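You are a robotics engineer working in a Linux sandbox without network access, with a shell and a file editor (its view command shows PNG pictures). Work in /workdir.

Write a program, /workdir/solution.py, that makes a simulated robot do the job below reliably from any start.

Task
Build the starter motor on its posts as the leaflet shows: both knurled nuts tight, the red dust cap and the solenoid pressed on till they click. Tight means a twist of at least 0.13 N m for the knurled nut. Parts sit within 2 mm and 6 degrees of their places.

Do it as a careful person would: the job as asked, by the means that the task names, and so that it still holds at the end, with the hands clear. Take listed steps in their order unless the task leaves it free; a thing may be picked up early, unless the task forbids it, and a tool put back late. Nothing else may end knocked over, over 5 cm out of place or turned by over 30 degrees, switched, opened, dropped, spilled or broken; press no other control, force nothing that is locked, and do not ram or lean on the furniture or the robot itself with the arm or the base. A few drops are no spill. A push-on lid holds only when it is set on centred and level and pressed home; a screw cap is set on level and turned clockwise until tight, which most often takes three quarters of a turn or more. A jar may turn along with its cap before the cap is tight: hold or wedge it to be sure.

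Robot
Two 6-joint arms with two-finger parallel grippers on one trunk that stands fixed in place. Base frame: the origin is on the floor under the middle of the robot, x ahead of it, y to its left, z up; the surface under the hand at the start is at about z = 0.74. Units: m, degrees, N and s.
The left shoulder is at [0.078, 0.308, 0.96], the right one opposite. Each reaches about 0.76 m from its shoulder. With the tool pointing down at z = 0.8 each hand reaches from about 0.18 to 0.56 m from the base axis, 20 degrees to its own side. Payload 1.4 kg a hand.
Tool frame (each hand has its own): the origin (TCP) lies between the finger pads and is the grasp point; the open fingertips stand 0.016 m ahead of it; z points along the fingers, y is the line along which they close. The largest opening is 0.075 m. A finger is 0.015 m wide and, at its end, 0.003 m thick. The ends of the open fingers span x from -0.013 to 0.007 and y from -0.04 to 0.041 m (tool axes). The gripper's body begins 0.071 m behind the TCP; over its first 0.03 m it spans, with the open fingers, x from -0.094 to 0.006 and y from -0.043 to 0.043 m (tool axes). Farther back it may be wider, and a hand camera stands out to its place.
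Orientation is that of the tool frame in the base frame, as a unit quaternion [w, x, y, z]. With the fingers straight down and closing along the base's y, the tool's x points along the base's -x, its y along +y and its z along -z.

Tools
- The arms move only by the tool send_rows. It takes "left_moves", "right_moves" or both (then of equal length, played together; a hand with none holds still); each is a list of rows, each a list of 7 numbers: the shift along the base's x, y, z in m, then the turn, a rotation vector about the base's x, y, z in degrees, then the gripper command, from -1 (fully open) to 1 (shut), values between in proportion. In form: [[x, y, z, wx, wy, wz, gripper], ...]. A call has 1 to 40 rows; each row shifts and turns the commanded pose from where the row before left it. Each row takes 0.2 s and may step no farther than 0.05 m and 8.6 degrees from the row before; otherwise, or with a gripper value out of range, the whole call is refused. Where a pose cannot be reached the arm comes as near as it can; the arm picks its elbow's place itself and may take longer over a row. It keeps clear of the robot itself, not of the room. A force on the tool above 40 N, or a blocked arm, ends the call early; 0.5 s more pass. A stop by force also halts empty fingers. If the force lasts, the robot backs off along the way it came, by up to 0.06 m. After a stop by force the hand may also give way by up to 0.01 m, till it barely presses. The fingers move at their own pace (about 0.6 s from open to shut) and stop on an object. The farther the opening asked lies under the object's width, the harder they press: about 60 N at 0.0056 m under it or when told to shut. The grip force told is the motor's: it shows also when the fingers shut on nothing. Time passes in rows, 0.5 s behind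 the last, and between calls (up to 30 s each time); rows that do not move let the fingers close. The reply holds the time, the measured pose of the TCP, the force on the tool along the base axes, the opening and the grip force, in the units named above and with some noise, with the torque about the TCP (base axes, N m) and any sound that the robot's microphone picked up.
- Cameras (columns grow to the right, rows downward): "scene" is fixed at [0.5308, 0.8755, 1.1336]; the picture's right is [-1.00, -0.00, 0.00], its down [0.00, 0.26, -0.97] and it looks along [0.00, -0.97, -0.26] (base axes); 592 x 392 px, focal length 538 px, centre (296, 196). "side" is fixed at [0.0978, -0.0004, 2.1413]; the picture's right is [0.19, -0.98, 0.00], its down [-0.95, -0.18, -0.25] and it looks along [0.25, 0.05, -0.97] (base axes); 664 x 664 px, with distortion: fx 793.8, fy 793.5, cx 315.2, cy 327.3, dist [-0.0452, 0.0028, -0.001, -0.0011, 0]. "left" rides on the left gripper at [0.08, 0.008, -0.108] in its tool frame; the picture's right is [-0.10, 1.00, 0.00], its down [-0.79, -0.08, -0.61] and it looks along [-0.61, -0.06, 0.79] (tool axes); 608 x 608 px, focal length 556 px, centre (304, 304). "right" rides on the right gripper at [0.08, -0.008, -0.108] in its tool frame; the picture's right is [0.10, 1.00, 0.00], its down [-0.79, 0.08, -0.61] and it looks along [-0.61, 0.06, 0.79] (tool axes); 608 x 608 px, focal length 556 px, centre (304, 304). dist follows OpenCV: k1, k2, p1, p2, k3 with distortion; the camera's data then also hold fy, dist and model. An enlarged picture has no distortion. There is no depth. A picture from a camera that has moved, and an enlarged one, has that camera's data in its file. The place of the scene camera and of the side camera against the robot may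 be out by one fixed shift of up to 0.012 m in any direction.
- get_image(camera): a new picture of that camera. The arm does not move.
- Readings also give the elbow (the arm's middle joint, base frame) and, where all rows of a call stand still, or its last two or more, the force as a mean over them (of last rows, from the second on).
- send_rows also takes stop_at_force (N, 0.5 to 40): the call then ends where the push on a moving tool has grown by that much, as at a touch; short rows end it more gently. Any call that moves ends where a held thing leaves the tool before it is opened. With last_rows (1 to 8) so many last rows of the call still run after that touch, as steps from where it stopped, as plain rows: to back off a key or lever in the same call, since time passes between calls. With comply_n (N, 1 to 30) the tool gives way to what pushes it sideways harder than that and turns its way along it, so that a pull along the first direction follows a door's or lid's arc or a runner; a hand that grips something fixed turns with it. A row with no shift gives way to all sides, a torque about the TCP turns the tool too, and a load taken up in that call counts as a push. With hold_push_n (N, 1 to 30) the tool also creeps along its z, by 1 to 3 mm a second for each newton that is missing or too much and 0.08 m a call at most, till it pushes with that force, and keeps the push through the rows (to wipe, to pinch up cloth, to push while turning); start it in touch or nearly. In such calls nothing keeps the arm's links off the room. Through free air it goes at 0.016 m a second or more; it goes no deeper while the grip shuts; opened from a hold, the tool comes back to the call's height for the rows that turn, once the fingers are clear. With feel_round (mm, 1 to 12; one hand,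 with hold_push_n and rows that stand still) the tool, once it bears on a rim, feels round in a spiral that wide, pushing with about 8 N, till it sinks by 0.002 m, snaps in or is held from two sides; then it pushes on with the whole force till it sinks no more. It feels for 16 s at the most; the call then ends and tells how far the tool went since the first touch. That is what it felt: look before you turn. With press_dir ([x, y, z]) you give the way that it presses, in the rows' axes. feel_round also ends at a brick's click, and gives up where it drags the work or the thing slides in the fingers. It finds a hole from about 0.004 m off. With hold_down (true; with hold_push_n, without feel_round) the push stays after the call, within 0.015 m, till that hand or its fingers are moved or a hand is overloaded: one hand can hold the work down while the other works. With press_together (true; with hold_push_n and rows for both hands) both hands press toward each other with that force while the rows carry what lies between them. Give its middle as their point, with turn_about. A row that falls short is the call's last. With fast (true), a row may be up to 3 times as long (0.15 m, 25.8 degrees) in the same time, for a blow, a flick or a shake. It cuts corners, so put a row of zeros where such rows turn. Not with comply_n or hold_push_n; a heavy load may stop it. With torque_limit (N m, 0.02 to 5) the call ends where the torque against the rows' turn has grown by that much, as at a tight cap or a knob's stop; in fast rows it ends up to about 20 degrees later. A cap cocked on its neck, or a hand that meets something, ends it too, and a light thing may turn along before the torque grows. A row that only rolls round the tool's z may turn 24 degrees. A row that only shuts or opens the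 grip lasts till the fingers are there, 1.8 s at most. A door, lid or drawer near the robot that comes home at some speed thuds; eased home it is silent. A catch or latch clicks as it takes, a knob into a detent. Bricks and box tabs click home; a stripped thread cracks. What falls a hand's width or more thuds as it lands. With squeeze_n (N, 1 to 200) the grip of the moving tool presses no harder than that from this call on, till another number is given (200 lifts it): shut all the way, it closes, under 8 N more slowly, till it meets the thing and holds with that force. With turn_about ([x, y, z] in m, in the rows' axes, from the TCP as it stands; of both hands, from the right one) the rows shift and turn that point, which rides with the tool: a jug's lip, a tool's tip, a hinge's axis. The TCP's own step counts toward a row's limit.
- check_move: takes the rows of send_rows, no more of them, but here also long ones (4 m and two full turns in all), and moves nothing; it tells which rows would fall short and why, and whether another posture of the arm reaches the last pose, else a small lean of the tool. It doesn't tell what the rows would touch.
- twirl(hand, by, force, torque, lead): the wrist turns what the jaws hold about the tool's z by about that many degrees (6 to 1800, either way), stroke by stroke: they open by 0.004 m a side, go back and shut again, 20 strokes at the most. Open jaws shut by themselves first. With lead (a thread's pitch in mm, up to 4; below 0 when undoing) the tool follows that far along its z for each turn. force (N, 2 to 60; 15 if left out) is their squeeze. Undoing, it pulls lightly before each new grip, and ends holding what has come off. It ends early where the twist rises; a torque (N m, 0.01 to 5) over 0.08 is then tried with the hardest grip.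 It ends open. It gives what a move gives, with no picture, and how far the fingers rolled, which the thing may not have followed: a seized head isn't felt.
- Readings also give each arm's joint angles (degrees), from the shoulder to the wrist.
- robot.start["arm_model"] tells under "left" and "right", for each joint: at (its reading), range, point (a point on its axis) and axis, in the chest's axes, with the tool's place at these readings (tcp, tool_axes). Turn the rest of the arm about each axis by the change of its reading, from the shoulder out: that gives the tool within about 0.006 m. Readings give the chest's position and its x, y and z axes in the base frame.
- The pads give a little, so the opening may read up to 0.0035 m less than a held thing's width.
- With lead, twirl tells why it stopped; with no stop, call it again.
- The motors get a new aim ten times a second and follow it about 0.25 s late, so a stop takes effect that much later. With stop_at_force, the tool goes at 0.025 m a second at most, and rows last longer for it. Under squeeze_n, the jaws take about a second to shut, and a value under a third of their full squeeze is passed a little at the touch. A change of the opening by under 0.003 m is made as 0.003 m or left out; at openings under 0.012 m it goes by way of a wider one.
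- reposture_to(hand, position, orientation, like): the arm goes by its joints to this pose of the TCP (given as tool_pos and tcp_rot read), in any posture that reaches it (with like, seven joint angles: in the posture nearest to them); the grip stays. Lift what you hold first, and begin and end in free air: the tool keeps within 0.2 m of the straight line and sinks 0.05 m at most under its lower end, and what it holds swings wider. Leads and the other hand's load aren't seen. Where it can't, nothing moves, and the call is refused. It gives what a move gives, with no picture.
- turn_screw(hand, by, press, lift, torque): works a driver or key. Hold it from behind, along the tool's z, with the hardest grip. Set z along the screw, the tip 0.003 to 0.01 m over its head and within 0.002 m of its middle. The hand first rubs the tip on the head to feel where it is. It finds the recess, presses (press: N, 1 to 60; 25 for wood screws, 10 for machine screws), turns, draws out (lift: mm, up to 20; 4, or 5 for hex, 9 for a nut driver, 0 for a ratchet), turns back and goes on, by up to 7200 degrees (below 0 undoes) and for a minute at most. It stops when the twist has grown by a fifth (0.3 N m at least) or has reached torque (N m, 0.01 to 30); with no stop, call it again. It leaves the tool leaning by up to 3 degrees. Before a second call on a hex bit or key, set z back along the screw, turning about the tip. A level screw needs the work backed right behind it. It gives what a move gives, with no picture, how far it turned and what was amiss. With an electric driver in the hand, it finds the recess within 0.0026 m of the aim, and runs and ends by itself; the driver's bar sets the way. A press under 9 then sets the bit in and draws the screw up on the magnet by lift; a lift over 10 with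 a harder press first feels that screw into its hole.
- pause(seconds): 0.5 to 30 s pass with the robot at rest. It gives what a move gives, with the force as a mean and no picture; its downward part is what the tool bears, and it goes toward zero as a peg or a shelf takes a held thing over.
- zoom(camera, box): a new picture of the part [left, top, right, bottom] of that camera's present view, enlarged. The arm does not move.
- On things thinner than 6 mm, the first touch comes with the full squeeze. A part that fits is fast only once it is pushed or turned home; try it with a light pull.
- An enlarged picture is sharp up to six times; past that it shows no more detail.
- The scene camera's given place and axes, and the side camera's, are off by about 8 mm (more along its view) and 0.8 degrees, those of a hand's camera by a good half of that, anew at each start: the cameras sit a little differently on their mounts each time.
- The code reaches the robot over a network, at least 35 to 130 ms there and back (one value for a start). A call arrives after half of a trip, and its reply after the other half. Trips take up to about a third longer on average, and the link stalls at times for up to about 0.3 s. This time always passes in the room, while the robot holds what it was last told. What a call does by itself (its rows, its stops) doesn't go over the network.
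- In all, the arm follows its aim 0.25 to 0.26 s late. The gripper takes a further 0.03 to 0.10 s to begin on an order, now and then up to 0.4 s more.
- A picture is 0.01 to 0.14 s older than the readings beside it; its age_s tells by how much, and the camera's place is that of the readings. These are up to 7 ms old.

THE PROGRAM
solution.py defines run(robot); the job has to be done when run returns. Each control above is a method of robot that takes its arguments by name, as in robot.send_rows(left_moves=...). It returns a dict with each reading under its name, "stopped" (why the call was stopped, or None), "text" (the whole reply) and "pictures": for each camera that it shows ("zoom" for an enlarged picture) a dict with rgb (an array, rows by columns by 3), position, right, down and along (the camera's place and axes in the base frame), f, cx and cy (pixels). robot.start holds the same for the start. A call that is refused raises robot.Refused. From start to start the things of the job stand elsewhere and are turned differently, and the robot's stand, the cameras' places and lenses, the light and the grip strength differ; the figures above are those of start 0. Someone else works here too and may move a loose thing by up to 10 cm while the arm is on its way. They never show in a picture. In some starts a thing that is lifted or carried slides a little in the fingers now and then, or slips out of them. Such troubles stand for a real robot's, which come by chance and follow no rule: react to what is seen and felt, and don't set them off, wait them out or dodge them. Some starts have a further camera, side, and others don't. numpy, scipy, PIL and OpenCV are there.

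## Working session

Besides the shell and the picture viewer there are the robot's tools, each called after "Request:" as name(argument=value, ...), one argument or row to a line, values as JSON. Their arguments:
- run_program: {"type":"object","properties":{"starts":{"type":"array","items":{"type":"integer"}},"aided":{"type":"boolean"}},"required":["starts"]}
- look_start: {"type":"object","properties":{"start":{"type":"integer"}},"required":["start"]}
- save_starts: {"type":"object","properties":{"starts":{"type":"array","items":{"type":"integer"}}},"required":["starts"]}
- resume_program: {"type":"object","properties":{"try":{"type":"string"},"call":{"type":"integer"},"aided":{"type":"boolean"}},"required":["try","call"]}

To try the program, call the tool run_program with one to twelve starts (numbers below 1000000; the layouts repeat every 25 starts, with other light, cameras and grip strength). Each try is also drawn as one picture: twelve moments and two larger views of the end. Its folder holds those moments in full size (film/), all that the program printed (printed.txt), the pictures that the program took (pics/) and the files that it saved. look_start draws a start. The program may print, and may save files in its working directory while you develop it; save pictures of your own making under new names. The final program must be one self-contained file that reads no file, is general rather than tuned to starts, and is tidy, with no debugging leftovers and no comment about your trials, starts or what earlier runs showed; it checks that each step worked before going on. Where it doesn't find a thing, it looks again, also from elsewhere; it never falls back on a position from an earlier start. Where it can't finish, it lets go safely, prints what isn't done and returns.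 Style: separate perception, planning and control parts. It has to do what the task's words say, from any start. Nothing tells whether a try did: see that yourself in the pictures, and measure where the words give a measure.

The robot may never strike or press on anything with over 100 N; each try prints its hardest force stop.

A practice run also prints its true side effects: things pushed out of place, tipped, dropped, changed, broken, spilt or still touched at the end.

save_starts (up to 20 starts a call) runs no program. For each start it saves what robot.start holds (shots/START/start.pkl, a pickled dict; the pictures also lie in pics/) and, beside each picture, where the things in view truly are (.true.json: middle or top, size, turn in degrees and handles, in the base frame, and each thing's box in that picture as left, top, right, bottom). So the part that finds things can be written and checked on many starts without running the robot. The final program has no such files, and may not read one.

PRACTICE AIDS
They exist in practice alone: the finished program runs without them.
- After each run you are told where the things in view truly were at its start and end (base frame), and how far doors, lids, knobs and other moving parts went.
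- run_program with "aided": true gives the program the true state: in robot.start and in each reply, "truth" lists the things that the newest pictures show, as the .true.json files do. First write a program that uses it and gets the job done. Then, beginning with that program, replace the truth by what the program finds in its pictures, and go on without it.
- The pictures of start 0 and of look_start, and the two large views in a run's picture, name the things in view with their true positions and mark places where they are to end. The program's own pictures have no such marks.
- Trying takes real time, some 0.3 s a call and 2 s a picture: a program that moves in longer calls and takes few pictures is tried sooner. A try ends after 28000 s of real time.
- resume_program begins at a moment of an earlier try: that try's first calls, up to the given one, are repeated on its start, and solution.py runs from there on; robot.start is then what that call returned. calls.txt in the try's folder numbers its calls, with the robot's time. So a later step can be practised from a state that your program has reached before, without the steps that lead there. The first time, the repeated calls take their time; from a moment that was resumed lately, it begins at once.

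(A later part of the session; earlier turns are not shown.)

```bash
cd /workdir && cat src/g_world.py src/h_grasps.py
```

```text
from b_kinematics import *
from d_parts import *

ROOMY = 14 * MM
LOOSELY_SEATED = (PINION, FORK, CARRIER, PLANET, ARMATURE, PLUNGER, SPRING)
MOUNT = Shape([box(20, 130, -420, 420, 780, 838, "black")]
              + [Tube(65, 838, 1010, "black", at=(60, k * 300)) for k in (-1, 1)])


class Thing:
    """A part, where it was last seen."""

    def __init__(self, kind, T, score=1.0):
        self.kind, self.T, self.score = kind, T, score

    @property
    def body(self):
        return self.kind.shape, self.T

    @property
    def middle(self):
        return apply(self.T, self.kind.shape.middle)


class World:
    """What is known of the work place, in the base frame."""

    def __init__(self, bench):
        self.bench, self.board = bench, bench[:2, 3].copy()
        self.loose, self.built, self.fixtures = [], [], []
        self._shape = 0, HOUSING

    @property
    def board_top(self):
        return self.bench[2, 3]

    def on_board(self, points, beyond=0.0):
        return (np.abs((points[..., :2] - self.board) @ self.bench[:2, :2]) < BOARD_HALF + beyond).all(-1)

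    def ground(self, points, beyond=0.0):
        return self.board_top - BOARD_THICKNESS * ~self.on_board(points, beyond)

    def motor(self, without=None):
        return [(HOUSING, self.bench)] + [(thing.kind.shape, self.bench @ thing.T) for thing in self.built if thing is not without]

    def built_part(self, kind):
        return next(thing for thing in self.built if thing.kind is kind)

    def drift(self, step, height):
        """How far the base of a step has taken the step's axis sideways, at a height (mm)."""
        if step.base is None:
            return np.zeros(3)
        ideal = seat_pose(next(s for s in STEPS if s.kind is step.base))
        point = np.r_[step.seat[:2], height] * MM
        return self.bench[:3, :3] @ (apply(self.built_part(step.base).T @ inv(ideal), point) - point) * [1, 1, 0]

    def seat(self, step):
        return shifted(self.bench @ seat_pose(step), self.drift(step, step.seat[2]) * step.gates[-1].on_base)

    def motor_shape(self):
        """The housing and what is built on it, less the parts that sit loosely, as one shape in the bench frame."""
        firm = [thing for thing in self.built if thing.kind not in LOOSELY_SEATED]
        if self._shape[0] != len(firm):
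            solids = [solid.placed(upright(thing.T, thing.kind.shape.middle)) for thing in firm for solid in thing.kind.shape.solids]
            self._shape = len(firm), Shape(HOUSING.solids + solids, slot=SLOT)
        return self._shape[1]

    def bodies(self, without=None):
        return self.motor() + [thing.body for thing in self.loose if thing is not without] + self.fixtures


def box_distance(*sides):
    outside = np.sqrt(sum(np.maximum(side, 0) ** 2 for side in sides))
    return outside + np.minimum(functools.reduce(np.maximum, sides), 0)


def gripper_distance(points, shut, opened):
    """Distance of points (tool frame) from the gripper, with all that its fingers sweep between two openings."""
    x, y, z = points[..., 0] / MM, np.abs(points[..., 1]) / MM, points[..., 2] / MM
    front, back, thick = (np.interp(z, FINGER_SECTIONS[::-1, 0], FINGER_SECTIONS[::-1, k]) for k in (1, 2, 3))
    finger = box_distance(np.maximum(x - front, 0.75 * (back - x)),
                          np.maximum(shut / MM / 2 - y, y - opened / MM / 2 - thick), np.abs(z + 27.5) - 43.5)
    body = box_distance(np.abs(x + 44) - 51, y - 46, np.abs(z + 82.5) - 17.5)
    motor = box_distance(np.hypot(x + 44, y) - 31, np.abs(z + 150) - 55)
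    camera = np.minimum(box_distance(np.hypot(x - 87, z + 122) - 17, y - 22),
                        box_distance(np.abs(x - 30) - 50, y - 12, np.abs(z + 125) - 7))
    sway = 0.028 * np.clip(5 - z, 0, 150)
    return (np.minimum(np.minimum(finger, body), np.minimum(motor, camera)) - sway) * MM


def finger_rims():
    """Points along the edges of the end of a finger, its pad at y = 0."""
    z = np.array([16, 13.5, 11, 8, 5.5, 1, -4, -9, -14.5, -25, -36, -51.5, -71])
    front, back, thick = (np.interp(z, FINGER_SECTIONS[::-1, 0], FINGER_SECTIONS[::-1, k]) for k in (1, 2, 3))
    return np.vstack([np.c_[x, y, z] for x in (front, back) for y in (0 * z, thick)] + [[0, 0, 16], [0, 2.7, 16]]) * MM


FINGER_RIMS = finger_rims()
BODY_CORNERS = np.array([(x, k * y, z) for k in (-1, 0, 1) for x, y, z in (
    (7, 46, -65), (-95, 46, -65), (-95, 46, -100), (89, 22, -105), (104, 22, -120), (85, 22, -139), (-44, 31, -200),
    (-75, 0, -200), (-13, 0, -200))]) * MM


def gripper_points(widths):
    """Corners and edges of the gripper at several openings, (n, m, 3)."""
    finger = FINGER_RIMS + np.multiply.outer(widths / 2, EY)[:, None]
    return np.concatenate([finger, finger * [1, -1, 1], np.broadcast_to(BODY_CORNERS, (len(widths), *BODY_CORNERS.shape))], 1)


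def transformed(poses, points):
    return points @ poses[:, :3, :3].transpose(0, 2, 1) + poses[:, None, :3, 3]


def localized(poses, points):
    return (points - poses[:, None, :3, 3]) @ poses[:, :3, :3]


def ground_clearance(world, tools, opened):
    points = transformed(tools, gripper_points(np.broadcast_to(opened, len(tools))))
    return (points[..., 2] - world.ground(points, 4 * MM)).min(1)


class Obstacles:
    """Bodies, each a (shape, pose), that a hand has to keep clear of."""

    def __init__(self, bodies):
        self.bodies = bodies
        self.middles = np.array([apply(T, shape.middle) for shape, T in bodies])
        self.sizes = np.array([shape.radius for shape, _ in bodies])
        self.points = np.vstack([apply(T, shape.patches()[0]) for shape, T in bodies])
        self.radii = np.concatenate([shape.patches()[1] for shape, _ in bodies])
        self.owners = np.repeat(np.arange(len(bodies)), [len(shape.patches()[1]) for shape, _ in bodies])

    def clearance(self, tools, shut, opened, load=None, enough=ROOMY):
        """For each tool pose the least distance from the bodies, up to enough. load: shape and pose of what is held."""
        shut, opened = (np.broadcast_to(w, len(tools)) for w in (shut, opened))

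        def distance(points, rows=slice(None)):
            local = localized(tools[rows], points)
            d = gripper_distance(local, shut[rows, None], opened[rows, None])
            return d if load is None else np.minimum(d, load[0].hull_distance(apply(inv(load[1]), local)))

        near = np.flatnonzero((distance(self.middles) < self.sizes + enough).any(0)[self.owners])
        rough = distance(self.points[near, 0])
        least = rough.min(1, initial=enough)
        rows, columns = np.nonzero((rough - self.radii[near] < least[:, None]) & (least[:, None] > -MM))
        fine = distance(self.points[near[columns]], rows).min(1)
        np.minimum.at(least, rows, fine)
        close = (fine < 4 * MM) & (least[rows] > -MM)
        rows, owners = rows[close], self.owners[near[columns[close]]]
        for owner in set(owners.tolist()):
            (shape, T), some = self.bodies[owner], np.unique(rows[owners == owner])
            rims = transformed(inv(T) @ tools[some], gripper_points(opened[some]))
            least[some] = np.minimum(least[some], shape.distance(rims.reshape(-1, 3)).reshape(len(some), -1).min(1))
        return least


# The robot keeps these balls (x, y, z, radius in the tool frame) away from its trunk and its other arm.
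HAND_BALLS = np.array([(x, k * y, z, r) for k in (-1, 1) for x, y, z, r in (
    (-62, 43, -73, 55), (-7, 37, -62, 51), (3, 27, 16, 36), (95, 10, -130, 27), (-45, 0, -150, 48))]) * MM


def trunk_gap(tools):
    x, y, z = transformed(tools, HAND_BALLS[:, :3]).T
    return (box_distance(x - 0.139, np.abs(y) - 0.42, z - 0.87).T - HAND_BALLS[:, 3]).min(1)


def arm_balls(hand, q):
    """Centres and radii of balls that cover an arm."""
    tool, joints, _ = arm_chain(hand, q)
    links = np.vstack([np.linspace(joints[1], joints[2], 4), np.linspace(joints[2], joints[3], 5)[1:], joints[4]])
    return np.vstack([links, apply(tool, HAND_BALLS[:, :3])]), np.r_[np.full(len(links), 0.062), HAND_BALLS[:, 3]]


def ball_gap(a, b):
    return (np.linalg.norm(a[0][:, None] - b[0], axis=2) - a[1][:, None] - b[1]).min()
from g_world import *

SPIN_STEP = 15
TYPICAL_SQUEEZE_COST = 0.3


def leaning_tool(azimuth, tilt):
    """Tool axes with the fingers leaning from straight down toward a heading, closing level."""
    z = heading(azimuth) * math.sin(math.radians(tilt)) - EZ * math.cos(math.radians(tilt))
    y = heading(azimuth + 90)
    return np.column_stack([cross(y, z), y, z])


def pad_contact(tool, hold):
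    """Length (mm) and middle height of the line along which the pads touch a hold, allowing for a small miss."""
    heights = np.arange(hold.z0 + 0.25, hold.z1, 0.5)
    lengths = []
    for miss in (-1.5, 1.5, 0):
        x, _, z = (apply(inv(tool), np.c_[0 * heights + hold.at[0] + miss, 0 * heights, heights] * MM) / MM).T
        front, back = (np.interp(z, FINGER_SECTIONS[::-1, 0], FINGER_SECTIONS[::-1, k]) for k in (1, 2))
        touching = (np.abs(z) < 16) & (x < front) & (x > np.maximum(back, -12))
        lengths.append(0.5 * touching.sum())
    return min(lengths), heights[touching].mean() if touching.any() else 0.0


def aims_on(kind, hold):
    """Tilts of the tool, points of its pads (mm from their middle, and from their tips) and heights to put those at."""
    span = hold.z1 - hold.z0
    heights = np.arange(hold.z0 - 4, hold.z1 + 6, 1.5) if span < 15 else np.linspace(hold.z0 + 4, hold.z1 - 4, 6)
    yield from itertools.product(range(-130, 141, 10), [(0, 5)] + [(0, 13)] * (span > 11), heights)
    if kind is PLANET:
        yield from itertools.product(range(-45, -9, 5), [(-4.8, 0)], [hold.z1 - 2.5])


def grips_on(kind, hold):
    """Tool poses at a hold, before any turn about the part's axis, with cost, height of the contact, tilt, and
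    whether only the corners of the fingers hold."""
    least = min(1.2 if kind is PLANET else 3.5 if kind.grams > 12 else 2.5, hold.z1 - hold.z0 - 0.8)
    for tilt, (aside, depth), h in aims_on(kind, hold):
        R = leaning_tool(0, tilt)
        tool = pose(R, (np.r_[hold.at, h] - R @ [aside, 0, 16 - depth]) * MM)
        length, height = pad_contact(tool, hold)
        if length >= least:
            cost = (1 + kind.grams / 140) * (2 / length - 0.08) + 0.15 * (depth < 10)
            yield tool, cost + 0.4 * bool(hold.at[1] and not hold.turns), height * MM, tilt, depth == 0


class Grips:
    """All the ways to hold a kind of part: tool poses in its frame. Those of one group differ only by its symmetry."""

    def __init__(self, kind):
        rows, self.groups, itself = [], 0, Obstacles([(kind.shape, np.eye(4))])
        flip = pose(turn(EX, 180), EZ * kind.height)
        for hold in kind.holds:
            turns, width = np.array(hold.turns or range(0, 360, SPIN_STEP)), hold.width * MM
            turned, classes = spins(turns), turns % kind.period if kind.period else 0 * turns
            for tool, cost, height, *style in grips_on(kind, hold):
                tools = turned @ tool
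                free = itself.clearance(tools if kind.period else tools[:1], width + 2 * MM, width + 4 * MM, enough=MM) > 0.3 * MM
                for same in set(np.where(free, classes, -1).tolist()) - {-1}:
                    members = tools[free & (classes == same)]
                    rows += [(T, self.groups, cost, width, height, *style) for T in members]
                    rows += [(flip @ T, self.groups, cost, width, kind.height - height, *style) for T in members if kind.flips]
                    self.groups += 1
        self.tools, self.group, self.cost, self.width, self.contact, self.tilt, self.shallow = map(np.array, zip(*rows))


def spins(turns):
    return np.array([pose(turn(EZ, a)) for a in turns.tolist()])


@functools.lru_cache(None)
def grips_of(kind):
    return Grips(kind)


def raised(tools, by):
    tools = np.array(tools)
    tools[..., :3, 3] += by
    return tools


def raised_along(tool, shifts):
    return raised(np.tile(tool, (len(shifts), 1, 1)), shifts)


def reach_cost(hand, tools):
    """How awkward tool poses are for an arm; infinite where it can't take them."""
    q, margin = solve_joints(hand, tools)
    cost = 2.0 / np.maximum(margin, 1) + 0.3 * (np.abs(q[:, 4] - 90) / 60) ** 2 + 0.1 * (q[:, 5] / 100) ** 2
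    cost += (np.maximum(55 - q[:, 2], 0) / 16) ** 2
    room = trunk_gap(tools)
    return np.where((margin > 4.5) & (room > 3 * MM), cost + 0.5 * (room < 18 * MM), np.inf)


# How the hand comes to a part or leaves it: the grip used, how far above the pose the part is let go, the opening,
# the straight way of the open hand into free air, and that of the hand with the part once it has lifted it free.
Access = namedtuple("Access", "cost index lift opening way carry")


class Site:
    """A pose of a part, and what each grip costs there. The costs are guesses until they have been checked."""

    def __init__(self, world, thing, T, step=None):
        self.world, self.thing, self.T, self.step = world, thing, T, step
        self.grips = grips_of(thing.kind)
        self.others = Obstacles(world.bodies(without=thing) + [(MOUNT, np.eye(4))])
        self.all = Obstacles(self.others.bodies + [(thing.kind.shape, T)])
        self.lifts = np.unique(np.linspace(0, step.slide if step else 0, 8).round()) * MM
        if thing.kind is PLANET:
            self.lifts = self.lifts[-1:] if step else [-5 * MM * (abs(T[2, 2]) > 0.99)]
        self.tools = T @ self.grips.tools
        self.checked = {}
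        self.costs = {hand: self.guess(hand) for hand in HANDS}

    def guess(self, hand):
        tools, kind = self.tools, self.thing.kind
        cost = np.full(len(tools), np.inf)
        least, most = self.step.tilts if self.step else ANY_TILT
        rows = np.flatnonzero((np.abs(tools[:, 2, 1]) < 0.55) & (tools[:, 2, 2] < 0.2)
                              & (self.grips.tilt >= least) & (self.grips.tilt <= most))
        if self.step and kind is PLANET:
            rows = rows[self.grips.shallow[rows]]
        elif abs(self.T[2, 2]) < 0.99:
            rows = rows[~self.grips.shallow[rows]]
        cost[rows] = reach_cost(hand, tools[rows]) * (1 + self.grips.shallow[rows])
        rows = np.flatnonzero(np.isfinite(cost))
        cost[rows] += 0.5 * reach_cost(hand, raised(tools[rows], EZ * self.headroom()))
        above_ground = ground_clearance(self.world, tools[rows], self.grips.width[rows] + 10 * MM)
        cost[rows] += np.where(above_ground > 1.4 * MM, 2 * MM / np.maximum(above_ground, MM) - 0.05, np.inf)
        lever = np.abs(self.grips.contact - kind.height / 2) * math.hypot(*self.T[:2, 2])
        return cost + 1.5 * np.abs(tools[:, 2, 1]) + lever * kind.grams * 0.12 + TYPICAL_SQUEEZE_COST

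    def headroom(self):
        """How far the part has to rise to come free."""
        if self.step is None:
            return 10 * MM if self.thing.kind.stands or self.T[2, 2] < 0.9 else 40 * MM
        return (self.step.gates[0][0] - self.step.seat[2] + 12) * MM

    def best_of_groups(self, hand):
        best = np.full(self.grips.groups, np.inf)
        np.minimum.at(best, self.grips.group, self.costs[hand])
        return best

    def check(self, hand, group):
        """The best access with a grip of a group, or None where checking it has made it dearer."""
        rows = np.flatnonzero((self.grips.group == group) & np.isfinite(self.costs[hand]))
        rows = rows[np.argsort(self.costs[hand][rows])]
        if (hand, rows[0]) in self.checked:
            return self.checked[hand, rows[0]]
        rows = np.array([k for k in rows[:8] if (hand, k) not in self.checked])
        widths = self.grips.width[rows]
        least = 0.7 * MM if self.step else 2.5 * MM
        margins = (2.0, 4.0) if self.step else (5.0, 9.0)
        best = {}
        for lift, margin in itertools.product(self.lifts[::-1], margins):
            live = np.array([(lift, margin) == (self.lifts[-1], margins[0]) or k in best for k in rows])
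            openings = np.minimum(widths[live] + 2 * margin * MM, FULL_OPENING)
            room = self.others.clearance(raised(self.tools[rows[live]], EZ * lift), widths[live], openings, enough=8 * MM)
            for k, opening, space in zip(rows[live], openings, room):
                cost = least / max(space, 1e-4) * 1.5 + 1.2 * lift / max(self.lifts[-1], 15 * MM) + 0.1 * (margin == margins[0])
                if space > least and (k not in best or cost < best[k][0]):
                    best[k] = cost, lift, opening
        for k in rows:
            ways = self.ways_out(hand, k, *best[k][1:]) if k in best else None
            self.costs[hand][k] += np.inf if ways is None else best[k][0] - TYPICAL_SQUEEZE_COST
            self.checked[hand, k] = None if ways is None else Access(self.costs[hand][k], k, *best[k][1:], *ways)
        return None

    def ways_out(self, hand, index, lift, opening):
        """The ways into free air of the open hand and of the hand with the part, or None."""
        tool, width, shape = self.tools[index], self.grips.width[index], self.thing.kind.shape
        way = way_out(hand, raised(tool, EZ * lift), opening, self.all)
        rising = raised_along(tool, np.outer(np.linspace(lift, self.headroom(), 6)[1:], EZ))
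        if way is None or self.others.clearance(rising, width, width, enough=2 * MM).min() < 0.8 * MM:
            return None
        carry = way_out(hand, rising[-1], width, self.others, (shape, inv(self.grips.tools[index])))
        return None if carry is None else (way, carry)


def way_out(hand, tool, opening, obstacles, load=None):
    """The shortest straight way that takes a hand into free air: up, back along its fingers, or aslant."""
    closing, back = tool[:3, 1], -tool[:3, 2]
    lengths = np.array([4, 10, 18, 28, 40, 55, 70, 85, 100, 120, 140, 160]) * MM
    aside = unit(cross(closing, EZ))
    for direction in [unit(EZ - closing[2] * closing), back, unit(back + EZ)] + [unit(EZ + k * aside) for k in (1, -1)]:
        tools = raised_along(tool, np.outer(lengths, direction))
        room = obstacles.clearance(tools, opening, opening, load)
        good = np.minimum.accumulate(room) > (2.5 if load else 0.7) * MM
        good &= np.minimum.accumulate(solve_joints(hand, tools)[1]) > 3
        good &= (np.minimum.accumulate(room[::-1])[::-1] > 11 * MM) & (lengths > 25 * MM)
        if good.any():
            return direction * lengths[good.argmax()]
    return None


Transfer = namedtuple("Transfer", "cost hand source target take give")


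def transfer_costs(source, target):
    style = np.zeros(source.grips.groups)
    style[source.grips.group] = source.grips.cost
    return np.array([style + source.best_of_groups(hand) + target.best_of_groups(hand) for hand in HANDS])


def best_transfer(source, target, at_most=np.inf):
    """The cheapest way to carry a part from one site to another in one grip."""
    while True:
        costs = transfer_costs(source, target)
        side, group = np.unravel_index(costs.argmin(), costs.shape)
        if not costs[side, group] < at_most:
            return None
        give = target.check(HANDS[side], group)
        take = give and source.check(HANDS[side], group)
        if take:
            return Transfer(costs[side, group], HANDS[side], source, target, take, give)
```

```bash
cd /workdir && cat src/i_routes.py src/j_arms.py
```

```text
from h_grasps import *

REGRIP_COST = 2.5
PATH_MARGIN, ARM_MARGIN = 22 * MM, 22 * MM


def resting_pose(kind, spot, attitude, azimuth):
    """A part standing on a spot, or lying there on its side."""
    R = turn(EZ, azimuth) @ (np.eye(3) if attitude == "standing" else turn(EY, kind.lying_tilt))
    T = pose(R, spot - R @ kind.shape.middle)
    return shifted(T, EZ * (spot[2] - apply(T, kind.shape.skin)[:, 2].min()))


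def staging_spots(world, thing):
    """Free spots on the board to set a part down on: one near each shoulder and one between them."""
    cells = np.stack(np.meshgrid(np.arange(-0.15, 0.15, 0.015), np.arange(-0.27, 0.28, 0.015)), -1).reshape(-1, 2)
    spots = np.c_[world.board + cells @ world.bench[:2, :2].T, np.full(len(cells), world.board_top)]
    size = thing.kind.shape.radius
    spots = spots[world.on_board(spots, -size - 8 * MM)]
    room = np.full(len(spots), 0.09)
    for shape, T in world.bodies(without=thing):
        centres = apply(T, shape.patches()[0][:, 0])
        room = np.minimum(room, np.linalg.norm(spots[:, None, :2] - centres[:, :2], axis=2).min(1) - size - 6 * MM)
    spots, room = spots[room > 10 * MM], room[room > 10 * MM]
    reaches = [np.linalg.norm(spots[:, :2] - SHOULDER[:2] * [1, SIDE[hand]], axis=1) for hand in HANDS]
    wants = [np.abs(reaches[0] - 0.3), np.abs(reaches[1] - 0.3), np.maximum(*reaches)]
    return [spots[k] for k in {int(np.argmin(want - 1.5 * room)) for want in wants if len(spots)}]


def staging_sites(world, thing):
    kind = thing.kind
    poses = []
    for spot in staging_spots(world, thing):
        if kind.stands:
            poses += [resting_pose(kind, spot, "standing", a) for a in range(0, kind.period or 1, 30)]
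        if kind.lying_tilt and abs(thing.T[2, 2]) < 0.6:
            poses += [resting_pose(kind, spot, "lying", a) for a in range(0, 360, 45)]
    return [Site(world, thing, T) for T in poses]


def best_route(routes):
    """The first transfer of the cheapest of some routes, each a list of sites."""
    settled = {}

    def cost(pair):
        if pair in settled:
            return settled[pair].cost if settled[pair] else np.inf
        return guesses[pair]

    legs = [list(zip(route, route[1:])) for route in routes]
    guesses = {pair: transfer_costs(*pair).min() for pair in {pair for route in legs for pair in route}}
    while legs:
        route = min(legs, key=lambda route: sum(cost(pair) + REGRIP_COST for pair in route))
        open_pairs = [pair for pair in route if pair not in settled]
        if not np.isfinite(sum(map(cost, route))):
            break
        if not open_pairs:
            return settled[route[0]], len(route)
        settled[open_pairs[-1]] = best_transfer(*open_pairs[-1])
    return None, 0


def next_transfer(world, thing, step, seat):
    """The next move of a part toward its seat: straight there, or to a spot where it can be gripped better."""
    here, there = Site(world, thing, thing.T), Site(world, thing, seat, step)
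    direct = best_transfer(here, there)
    if direct and direct.cost < 2 * REGRIP_COST:
        return direct
    stages = staging_sites(world, thing)
    standing = [site for site in stages if site.T[2, 2] > 0.9]
    routes = [[here, there]] + [[here, site, there] for site in stages]
    routes += [[here, first, second, there] for first in stages if first not in standing for second in standing]
    return best_route(routes)[0]


def joint_steps(hand, a, b, reach, degrees):
    """Joint angles from a (left out) to b, in steps that move the tool by no more than reach and degrees."""
    count = 1
    while True:
        joints = np.linspace(a, b, count + 1)
        tools = [arm_chain(hand, q)[0] for q in joints]
        worst = max(max(d / reach, angle / degrees) for d, angle in map(gap, tools, tools[1:]))
        if worst <= 1:
            return joints[1:], tools[1:]
        count = max(count + 1, int(count * worst))


class Traveller:
    """An arm as the path planner sees it: its opening, what it holds, and the balls that cover the other arm."""

    def __init__(self, world, hand, width, load, other):
        self.world, self.hand, self.width, self.load, self.other = world, hand, width, load, other
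        self.obstacles = Obstacles(world.bodies() + [(MOUNT, np.eye(4))])

    def room(self, tools):
        room = np.minimum(self.obstacles.clearance(tools, self.width, self.width, self.load, PATH_MARGIN),
                          ground_clearance(self.world, tools, self.width))
        room = np.minimum(room, trunk_gap(tools) + 10 * MM)
        if self.load:
            points = transformed(tools @ self.load[1], self.load[0].skin[::15])
            room = np.minimum(room, (points[..., 2] - self.world.ground(points, 10 * MM)).min(1))
        return room

    def arm_gap(self, q):
        balls = arm_balls(self.hand, q)
        if self.load:
            middle = apply(arm_chain(self.hand, q)[0] @ self.load[1], self.load[0].middle)
            balls = np.vstack([balls[0], middle]), np.r_[balls[1], self.load[0].radius]
        return ball_gap(balls, self.other)

    def margin_of(self, corners):
        """The share of the wanted distance that a path keeps; less is wanted toward ends that are tight themselves."""
        steps = [joint_steps(self.hand, a, b, 0.018, 6) for a, b in zip(corners, corners[1:])]
        joints = np.vstack([corners[:1]] + [joints for joints, _ in steps])
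        tools = np.array([arm_chain(self.hand, corners[0])[0]] + [tool for _, tools in steps for tool in tools])
        way = np.r_[0, np.cumsum(np.linalg.norm(np.diff(tools[:, :3, 3], axis=0), axis=1))]

        def kept(values, margin):
            eased = np.minimum(values[0] + 0.15 * way, values[-1] + 0.15 * (way[-1] - way)) - 3 * MM
            return np.where(values < eased, values / margin, 1).min()

        share = kept(self.room(tools), PATH_MARGIN)
        return min(share, kept(np.array([self.arm_gap(q) for q in joints]), ARM_MARGIN)) if share > 0.3 else share

    def lifted(self, q, by):
        """The joints with the hand higher up: straight up where the arm reaches, else swung up from the shoulder."""
        above, margin = solve_joints(self.hand, raised(arm_chain(self.hand, q)[0], EZ * by))
        return above[0] if margin[0] > 4 else np.maximum(q - np.eye(6)[1] * by / (7 * MM), JOINT_LOW + 4)

    def path(self, start, goal):
        """Corners of a clear path in the joints, without the start, and the pace for it; None if none is found."""
        heights = (0, 0.04, 0.08, 0.13, 0.19, 0.26)
        options = []
        for up, down, swing in itertools.product(heights, heights, (0, 15, 35)):
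            corners = [start] + [self.lifted(start, up)] * (up > 0) + [self.lifted(goal, down)] * (down > 0) + [goal]
            if swing:
                k = 1 + (up > 0)
                middle = (corners[k - 1] + corners[k]) / 2 + np.array([0, -1, 0.4, 0, 0, 0]) * swing
                corners.insert(k, np.clip(middle, JOINT_LOW + 4, JOINT_HIGH - 4))
            options.append(np.array(corners))
        options.sort(key=lambda corners: np.abs(np.diff(corners, axis=0) * [1, 1.3, 1, 0.7, 0.7, 0.7]).max(1).sum())
        best, most = None, 0.35
        for corners in options:
            share = self.margin_of(corners)
            if share > 0.99:
                return corners[1:], 1.0
            if share > most + 0.05:
                best, most = (corners[1:], 0.5), share
        return best


def looking_tools(mount, distances):
    """Tool poses that put the origin in the free part of the hand camera's picture, and the lines of sight."""
    sight = mount[:3, :3] @ unit([0, -0.22, 1])
    tools, lines = [], []
    for elevation, azimuth in itertools.product((20, 30, 40, 50, 60, 70, 80), range(-180, 180, 15)):
        line = heading(azimuth) * math.cos(math.radians(elevation)) - EZ * math.sin(math.radians(elevation))
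        R = frame_from(line, -heading(azimuth)) @ frame_from(sight, EX).T
        for roll, distance in itertools.product(range(-100, 101, 20), distances):
            rolled = turn(line, roll) @ R
            tools.append(pose(rolled, -line * distance - rolled @ mount[:3, 3]))
            lines.append(line * distance)
    return np.array(tools), np.array(lines)


def best_viewpoint(traveller, choices, points, occluders, preference, start):
    """Joints from which a hand's camera sees some points well. preference gives a cost to each line of sight."""
    tools, lines = choices
    target = points.mean(0)
    tools = raised(tools, target)
    joints = solve_joints(traveller.hand, tools)[0]
    costs = reach_cost(traveller.hand, tools) + preference(lines) + np.abs(joints - start).max(1) / 250
    best, best_cost = None, np.inf
    order = np.argsort(costs)[:np.isfinite(costs).sum()]
    for batch in np.array_split(order, len(order) // 40 + 1):
        if not len(batch) or costs[batch[0]] > best_cost:
            break
        for k in batch[traveller.room(tools[batch]) >= PATH_MARGIN]:
            if costs[k] < best_cost and traveller.arm_gap(joints[k]) > ARM_MARGIN + 10 * MM:
                cost = costs[k] + 3 * hidden(target - lines[k], points, occluders).mean()
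                if cost < best_cost:
                    best, best_cost = joints[k], cost
    return best
from f_calibration import *
from i_routes import *

FRICTION = np.array([0.16, 0.48, 0.36, 0.25, 0.28, 0.22])
STIFFNESS = np.radians([75, 70, 75, 10.5, 10.5, 10.5])
STEP_SCATTER = np.array([0.16, 0.10, 0.11, 0.10, 0.09, 0.08])
JOINT_SETS = np.array(list(itertools.product((False, True), repeat=6))[1:])
SHOULDER_JOINT = np.eye(6)[1]


def grip_value(opening):
    return float(np.clip(1 - 2 * opening / FULL_OPENING, -1, 1))


class Arm:
    """One arm: what it was told, what it reads, and what it holds.

    Each joint trails its aim by a bias and by its friction, on the side given by way. The orders sent lie beyond
    the aims by what the joints give under a force: the load's weight, less any push. lash tells on which side of its
    play the first joint lies. fix takes the calibrated tool pose to the true one as last seen near here."""

    def __init__(self, hand, reply):
        self.hand, self.grip, self.load = hand, -1.0, None
        self.q = joint_reading(reply, hand)
        self.aim, self.told, self.way = self.q.copy(), self.q.copy(), np.zeros(6)
        self.bias, self.friction = np.zeros(6), FRICTION.copy()
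        self.lash, self.fix, self.push, self.astray = 0.0, np.eye(4), 0.0, False
        self.read(reply)

    def read(self, reply, passing=()):
        q = joint_reading(reply, self.hand)
        first = [self.q[0], *(p[0] for p in passing if abs(p[0] - q[0]) > 0.8), q[0]]
        for change in np.diff(first):
            self.lash = float(np.clip(self.lash + change * (abs(change) > 0.04) / USUAL_PLAY, -1, 1))
        self.q, self.width = q, reply[self.hand + "_width"]

    def hold(self, load):
        self.load, self.push, self.bias = load, 0.0, self.bias * (self.weight < 0.3)

    @property
    def weight(self):
        return self.load.kind.grams * 9.81e-3 if self.load else 0.0

    @property
    def posture(self):
        return Posture(self.hand, self.q, self.lash)

    @property
    def strain(self):
        """By how many degrees each joint is held back from its aim, beyond what is usual."""
        return self.aim - self.q - self.bias - self.way * self.friction

    def learn_trail(self, before):
        """Learns from how the joints have come to rest after a move through free air."""
        surprise = np.clip(self.strain, -0.8, 0.8) * (np.abs(self.q - before) > 0.15)
        self.bias = np.clip(self.bias + 0.3 * surprise, -1.5, 1.5)
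        self.friction = np.clip(self.friction + 0.17 * surprise * self.way, 0.5 * FRICTION, 2.2 * FRICTION)

    def give(self, q, force):
        """By how many degrees the joints give way to a force on the middle of what the hand holds."""
        point = apply(arm_chain(self.hand, q)[0], self.load.middle if self.load else EZ * 0.012)
        return np.degrees(force @ jacobian(self.hand, q, point)[:3]) / STIFFNESS

    def order_for(self, aim):
        return aim + self.give(aim, EZ * (self.weight - self.push))

    def slack_aim(self):
        """An aim that urges the joints on less, so that a jolt leaves the arm where it is."""
        way, self.way = self.way, np.zeros(6)
        return self.aim - way * 0.7 * FRICTION

    def aims_along(self, joints):
        """Aims that take the joints through some angles. Joints that needn't move keep their aims."""
        aim, anchor, aims = self.aim.copy(), self.q.copy(), []
        for q in joints:
            moved = np.abs(q - anchor) > 0.1
            self.way[moved], anchor[moved] = np.sign(q - anchor)[moved], q[moved]
            aim[moved] = (q + self.bias + self.way * self.friction)[moved]
            aims.append(aim.copy())
        return aims

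    def aim_after(self, step):
        """The aim for a small step of some joints. A joint that goes on the same way is always urged further."""
        way = np.sign(step)
        change = self.q + step + self.bias + way * self.friction - self.aim
        change = way * np.maximum(way * change, np.maximum(0.6 * np.abs(step), 0.12))
        self.way = np.where(step != 0, way, self.way)
        return self.aim + change


class Rig:
    """Moves the arms, in true coordinates."""

    def __init__(self, robot, calibration):
        self.robot, self.calibration, self.reply = robot, calibration, robot.start
        self.arms = {hand: Arm(hand, robot.start) for hand in HANDS}

    def tool(self, hand):
        arm = self.arms[hand]
        return arm.fix @ self.calibration.tool(arm.posture)

    def joints(self, hand):
        return self.arms[hand].q + self.calibration.offsets(hand)

    def bodies(self, hand):
        """A hand as shapes, with what it holds."""
        arm, tool = self.arms[hand], self.tool(hand)
        held = [(arm.load.kind.shape, tool @ arm.load.T)] if arm.load else []
        return gripper_bodies(tool, arm.width) + held

    def take_reply(self, reply, aims=None):
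        self.reply = reply
        for hand, arm in self.arms.items():
            arm.read(reply, (aims or {}).get(hand, ()))

    def rebase(self, hand):
        arm = self.arms[hand]
        arm.told, arm.way, arm.push, arm.astray = arm.q.copy(), np.zeros(6), 0.0, True
        arm.aim = arm.q - arm.give(arm.q, EZ * arm.weight)

    def resync(self, hand):
        """Gives an arm in free air its order anew, whole, after a move that fell short left that order in doubt."""
        arm = self.arms[hand]
        arm.aim, arm.way = arm.q.copy(), np.zeros(6)
        order = arm.order_for(arm.aim)
        tool = arm_chain(hand, order)[0]
        try:
            self.take_reply(self.robot.reposture_to(hand=hand, position=tool[:3, 3].tolist(), like=np.insert(order, 2, 0).tolist(),
                                                    orientation=np.roll(Rotation.from_matrix(tool[:3, :3]).as_quat(), 1).tolist()))
            arm.told, arm.bias, arm.astray = order, np.zeros(6), False
        except self.robot.Refused as refusal:
            log("refused:", refusal)

    def play(self, aims, pace=1.0, rest=0, free=False, grip=None, **options):
        """Takes the arms through their lists of aims together. Tells whether they got to the end.

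        rest is the number of still rows after the move, and grip their grip; free says that nothing is touched."""
        before = {hand: self.arms[hand].q for hand in aims}
        rows = {}
        for hand, corners in aims.items():
            arm = self.arms[hand]
            tools, orders = [arm_chain(hand, arm.told)[0]], [arm.order_for(aim) for aim in corners]
            for a, b in zip([arm.told, *orders], orders):
                tools += joint_steps(hand, a, b, 0.048 * pace, 8.4 * pace)[1]
            rows[hand] = [[*(b[:3, 3] - a[:3, 3]).tolist(), *np.degrees(rotvec(b[:3, :3] @ a[:3, :3].T)).tolist(), arm.grip]
                          for a, b in zip(tools, tools[1:])]
            arm.aim, arm.told = corners[-1], orders[-1]
        count = max(map(len, rows.values())) + rest
        for hand in rows:
            self.arms[hand].grip = self.arms[hand].grip if grip is None else grip
            rows[hand] += [[0.0] * 6 + [self.arms[hand].grip]] * (count - len(rows[hand]))
        for first in range(0, count, 40):
            reply = self.robot.send_rows(**{hand + "_moves": rows[hand][first:first + 40] for hand in rows}, **options)
            trouble = reply["stopped"] or ("out of reach" in reply["text"] and "a pose was out of reach")
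            if reply.get("sound"):
                log("sound", reply["sound"])
            if trouble or first + 40 >= count:
                self.take_reply(reply, aims)
            if trouble:
                log("stopped:", trouble)
                for hand in aims:
                    self.rebase(hand)
                return False
        for hand in aims if free else ():
            self.arms[hand].learn_trail(before[hand])
        return True

    def travel(self, paths, pace=1.0):
        """Follows paths of true joint angles through free air."""
        for hand in paths:
            self.arms[hand].fix = np.eye(4)
            if self.arms[hand].astray:
                self.resync(hand)
        return self.play({hand: self.arms[hand].aims_along(np.array(path) - self.calibration.offsets(hand))
                          for hand, path in paths.items()}, pace, rest=2, free=True)

    def motor_angles(self, hand, tools):
        """The readings at which the tool is at some true poses."""
        arm = self.arms[hand]
        joints = solve_joints(hand, inv(arm.fix) @ np.array(tools))[0]
        lash = np.clip(arm.lash + (joints[-1, 0] - self.joints(hand)[0]) / USUAL_PLAY, -1, 1)
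        return np.clip(joints - self.calibration.offsets(hand, lash), JOINT_LOW - 1, JOINT_HIGH + 1)

    def follow(self, hand, tools, **options):
        return self.play({hand: self.arms[hand].aims_along(self.motor_angles(hand, tools))}, **options)

    def go_straight(self, hand, goal, stride=0.02, **options):
        """Moves the tool along a line, by a stride a row."""
        start = self.tool(hand)
        distance, angle = gap(start, goal)
        shares = np.linspace(0, 1, int(max(distance / stride, angle / 6)) + 2)[1:]
        return self.follow(hand, [blend(start, goal, s) for s in shares], **options)

    def step_joints(self, hand, step, **options):
        return self.play({hand: [self.arms[hand].aim_after(step)]}, **options)

    def miss(self, hand, goal, point, tolerances):
        """How far a point of the tool is from where a goal pose has it, and the tool's turn, in tolerances."""
        tool = self.tool(hand)
        return motion_between(tool, goal, apply(tool, point)) / in_metres(tolerances)

    def is_within(self, hand, goal, point, tolerances):
        x, y, z, *turns = self.miss(hand, goal, point, tolerances)
        return max(math.hypot(x, y), abs(z), np.linalg.norm(turns)) < 1

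    def settle(self, hand, goal, point, tolerances, tries=5):
        """Brings the tool to a pose within tolerances (mm and degrees, base axes), moving as few joints as it can."""
        for _ in range(tries):
            if self.is_within(hand, goal, point, tolerances):
                return True
            arm = self.arms[hand]
            rates = jacobian(hand, self.joints(hand), apply(self.calibration.tool(arm.posture), point))
            step = surest_step(rates / in_metres(tolerances)[:, None], self.miss(hand, goal, point, tolerances), arm.way)
            self.step_joints(hand, step, rest=1 + int(np.abs(step).max() > 0.6), free=True)
        return self.is_within(hand, goal, point, tolerances)

    def set_opening(self, hand, opening):
        self.arms[hand].grip = grip_value(opening)
        self.play({hand: [self.arms[hand].aim]})

    def let_go(self, hand, opening):
        arm = self.arms[hand]
        arm.hold(None)
        arm.grip = grip_value(opening)
        self.play({hand: [arm.slack_aim()]}, rest=1)

    def shut(self, hand, squeeze):
        self.play({hand: [self.arms[hand].slack_aim()]}, rest=1, grip=1.0, squeeze_n=squeeze)


def in_metres(tolerances):
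    return np.r_[np.array(tolerances[:3]) * MM, np.radians(tolerances[3:])]


def surest_step(rates, miss, way):
    """The step of the joints that is likeliest to end near the goal, given how each joint that moves will scatter."""
    options = []
    for joints in JOINT_SETS:
        used, step = rates[:, joints], np.zeros(6)
        step[joints] = np.linalg.solve(used.T @ used + 0.3 * np.eye(joints.sum()), used.T @ miss)
        scatter = rates * joints * (STEP_SCATTER + 0.04 * (step * way <= 0) + 0.04 * np.abs(step))
        spread, left = scatter @ scatter.T + 0.25 * np.eye(6), miss - rates @ step
        if np.abs(step[joints]).min() > 0.06 or joints.all():
            options.append((left @ np.linalg.solve(spread, left) + np.linalg.slogdet(spread)[1], step))
    return min(options, key=lambda option: option[0])[1]


def log(*words):
    print(*words, flush=True)
```

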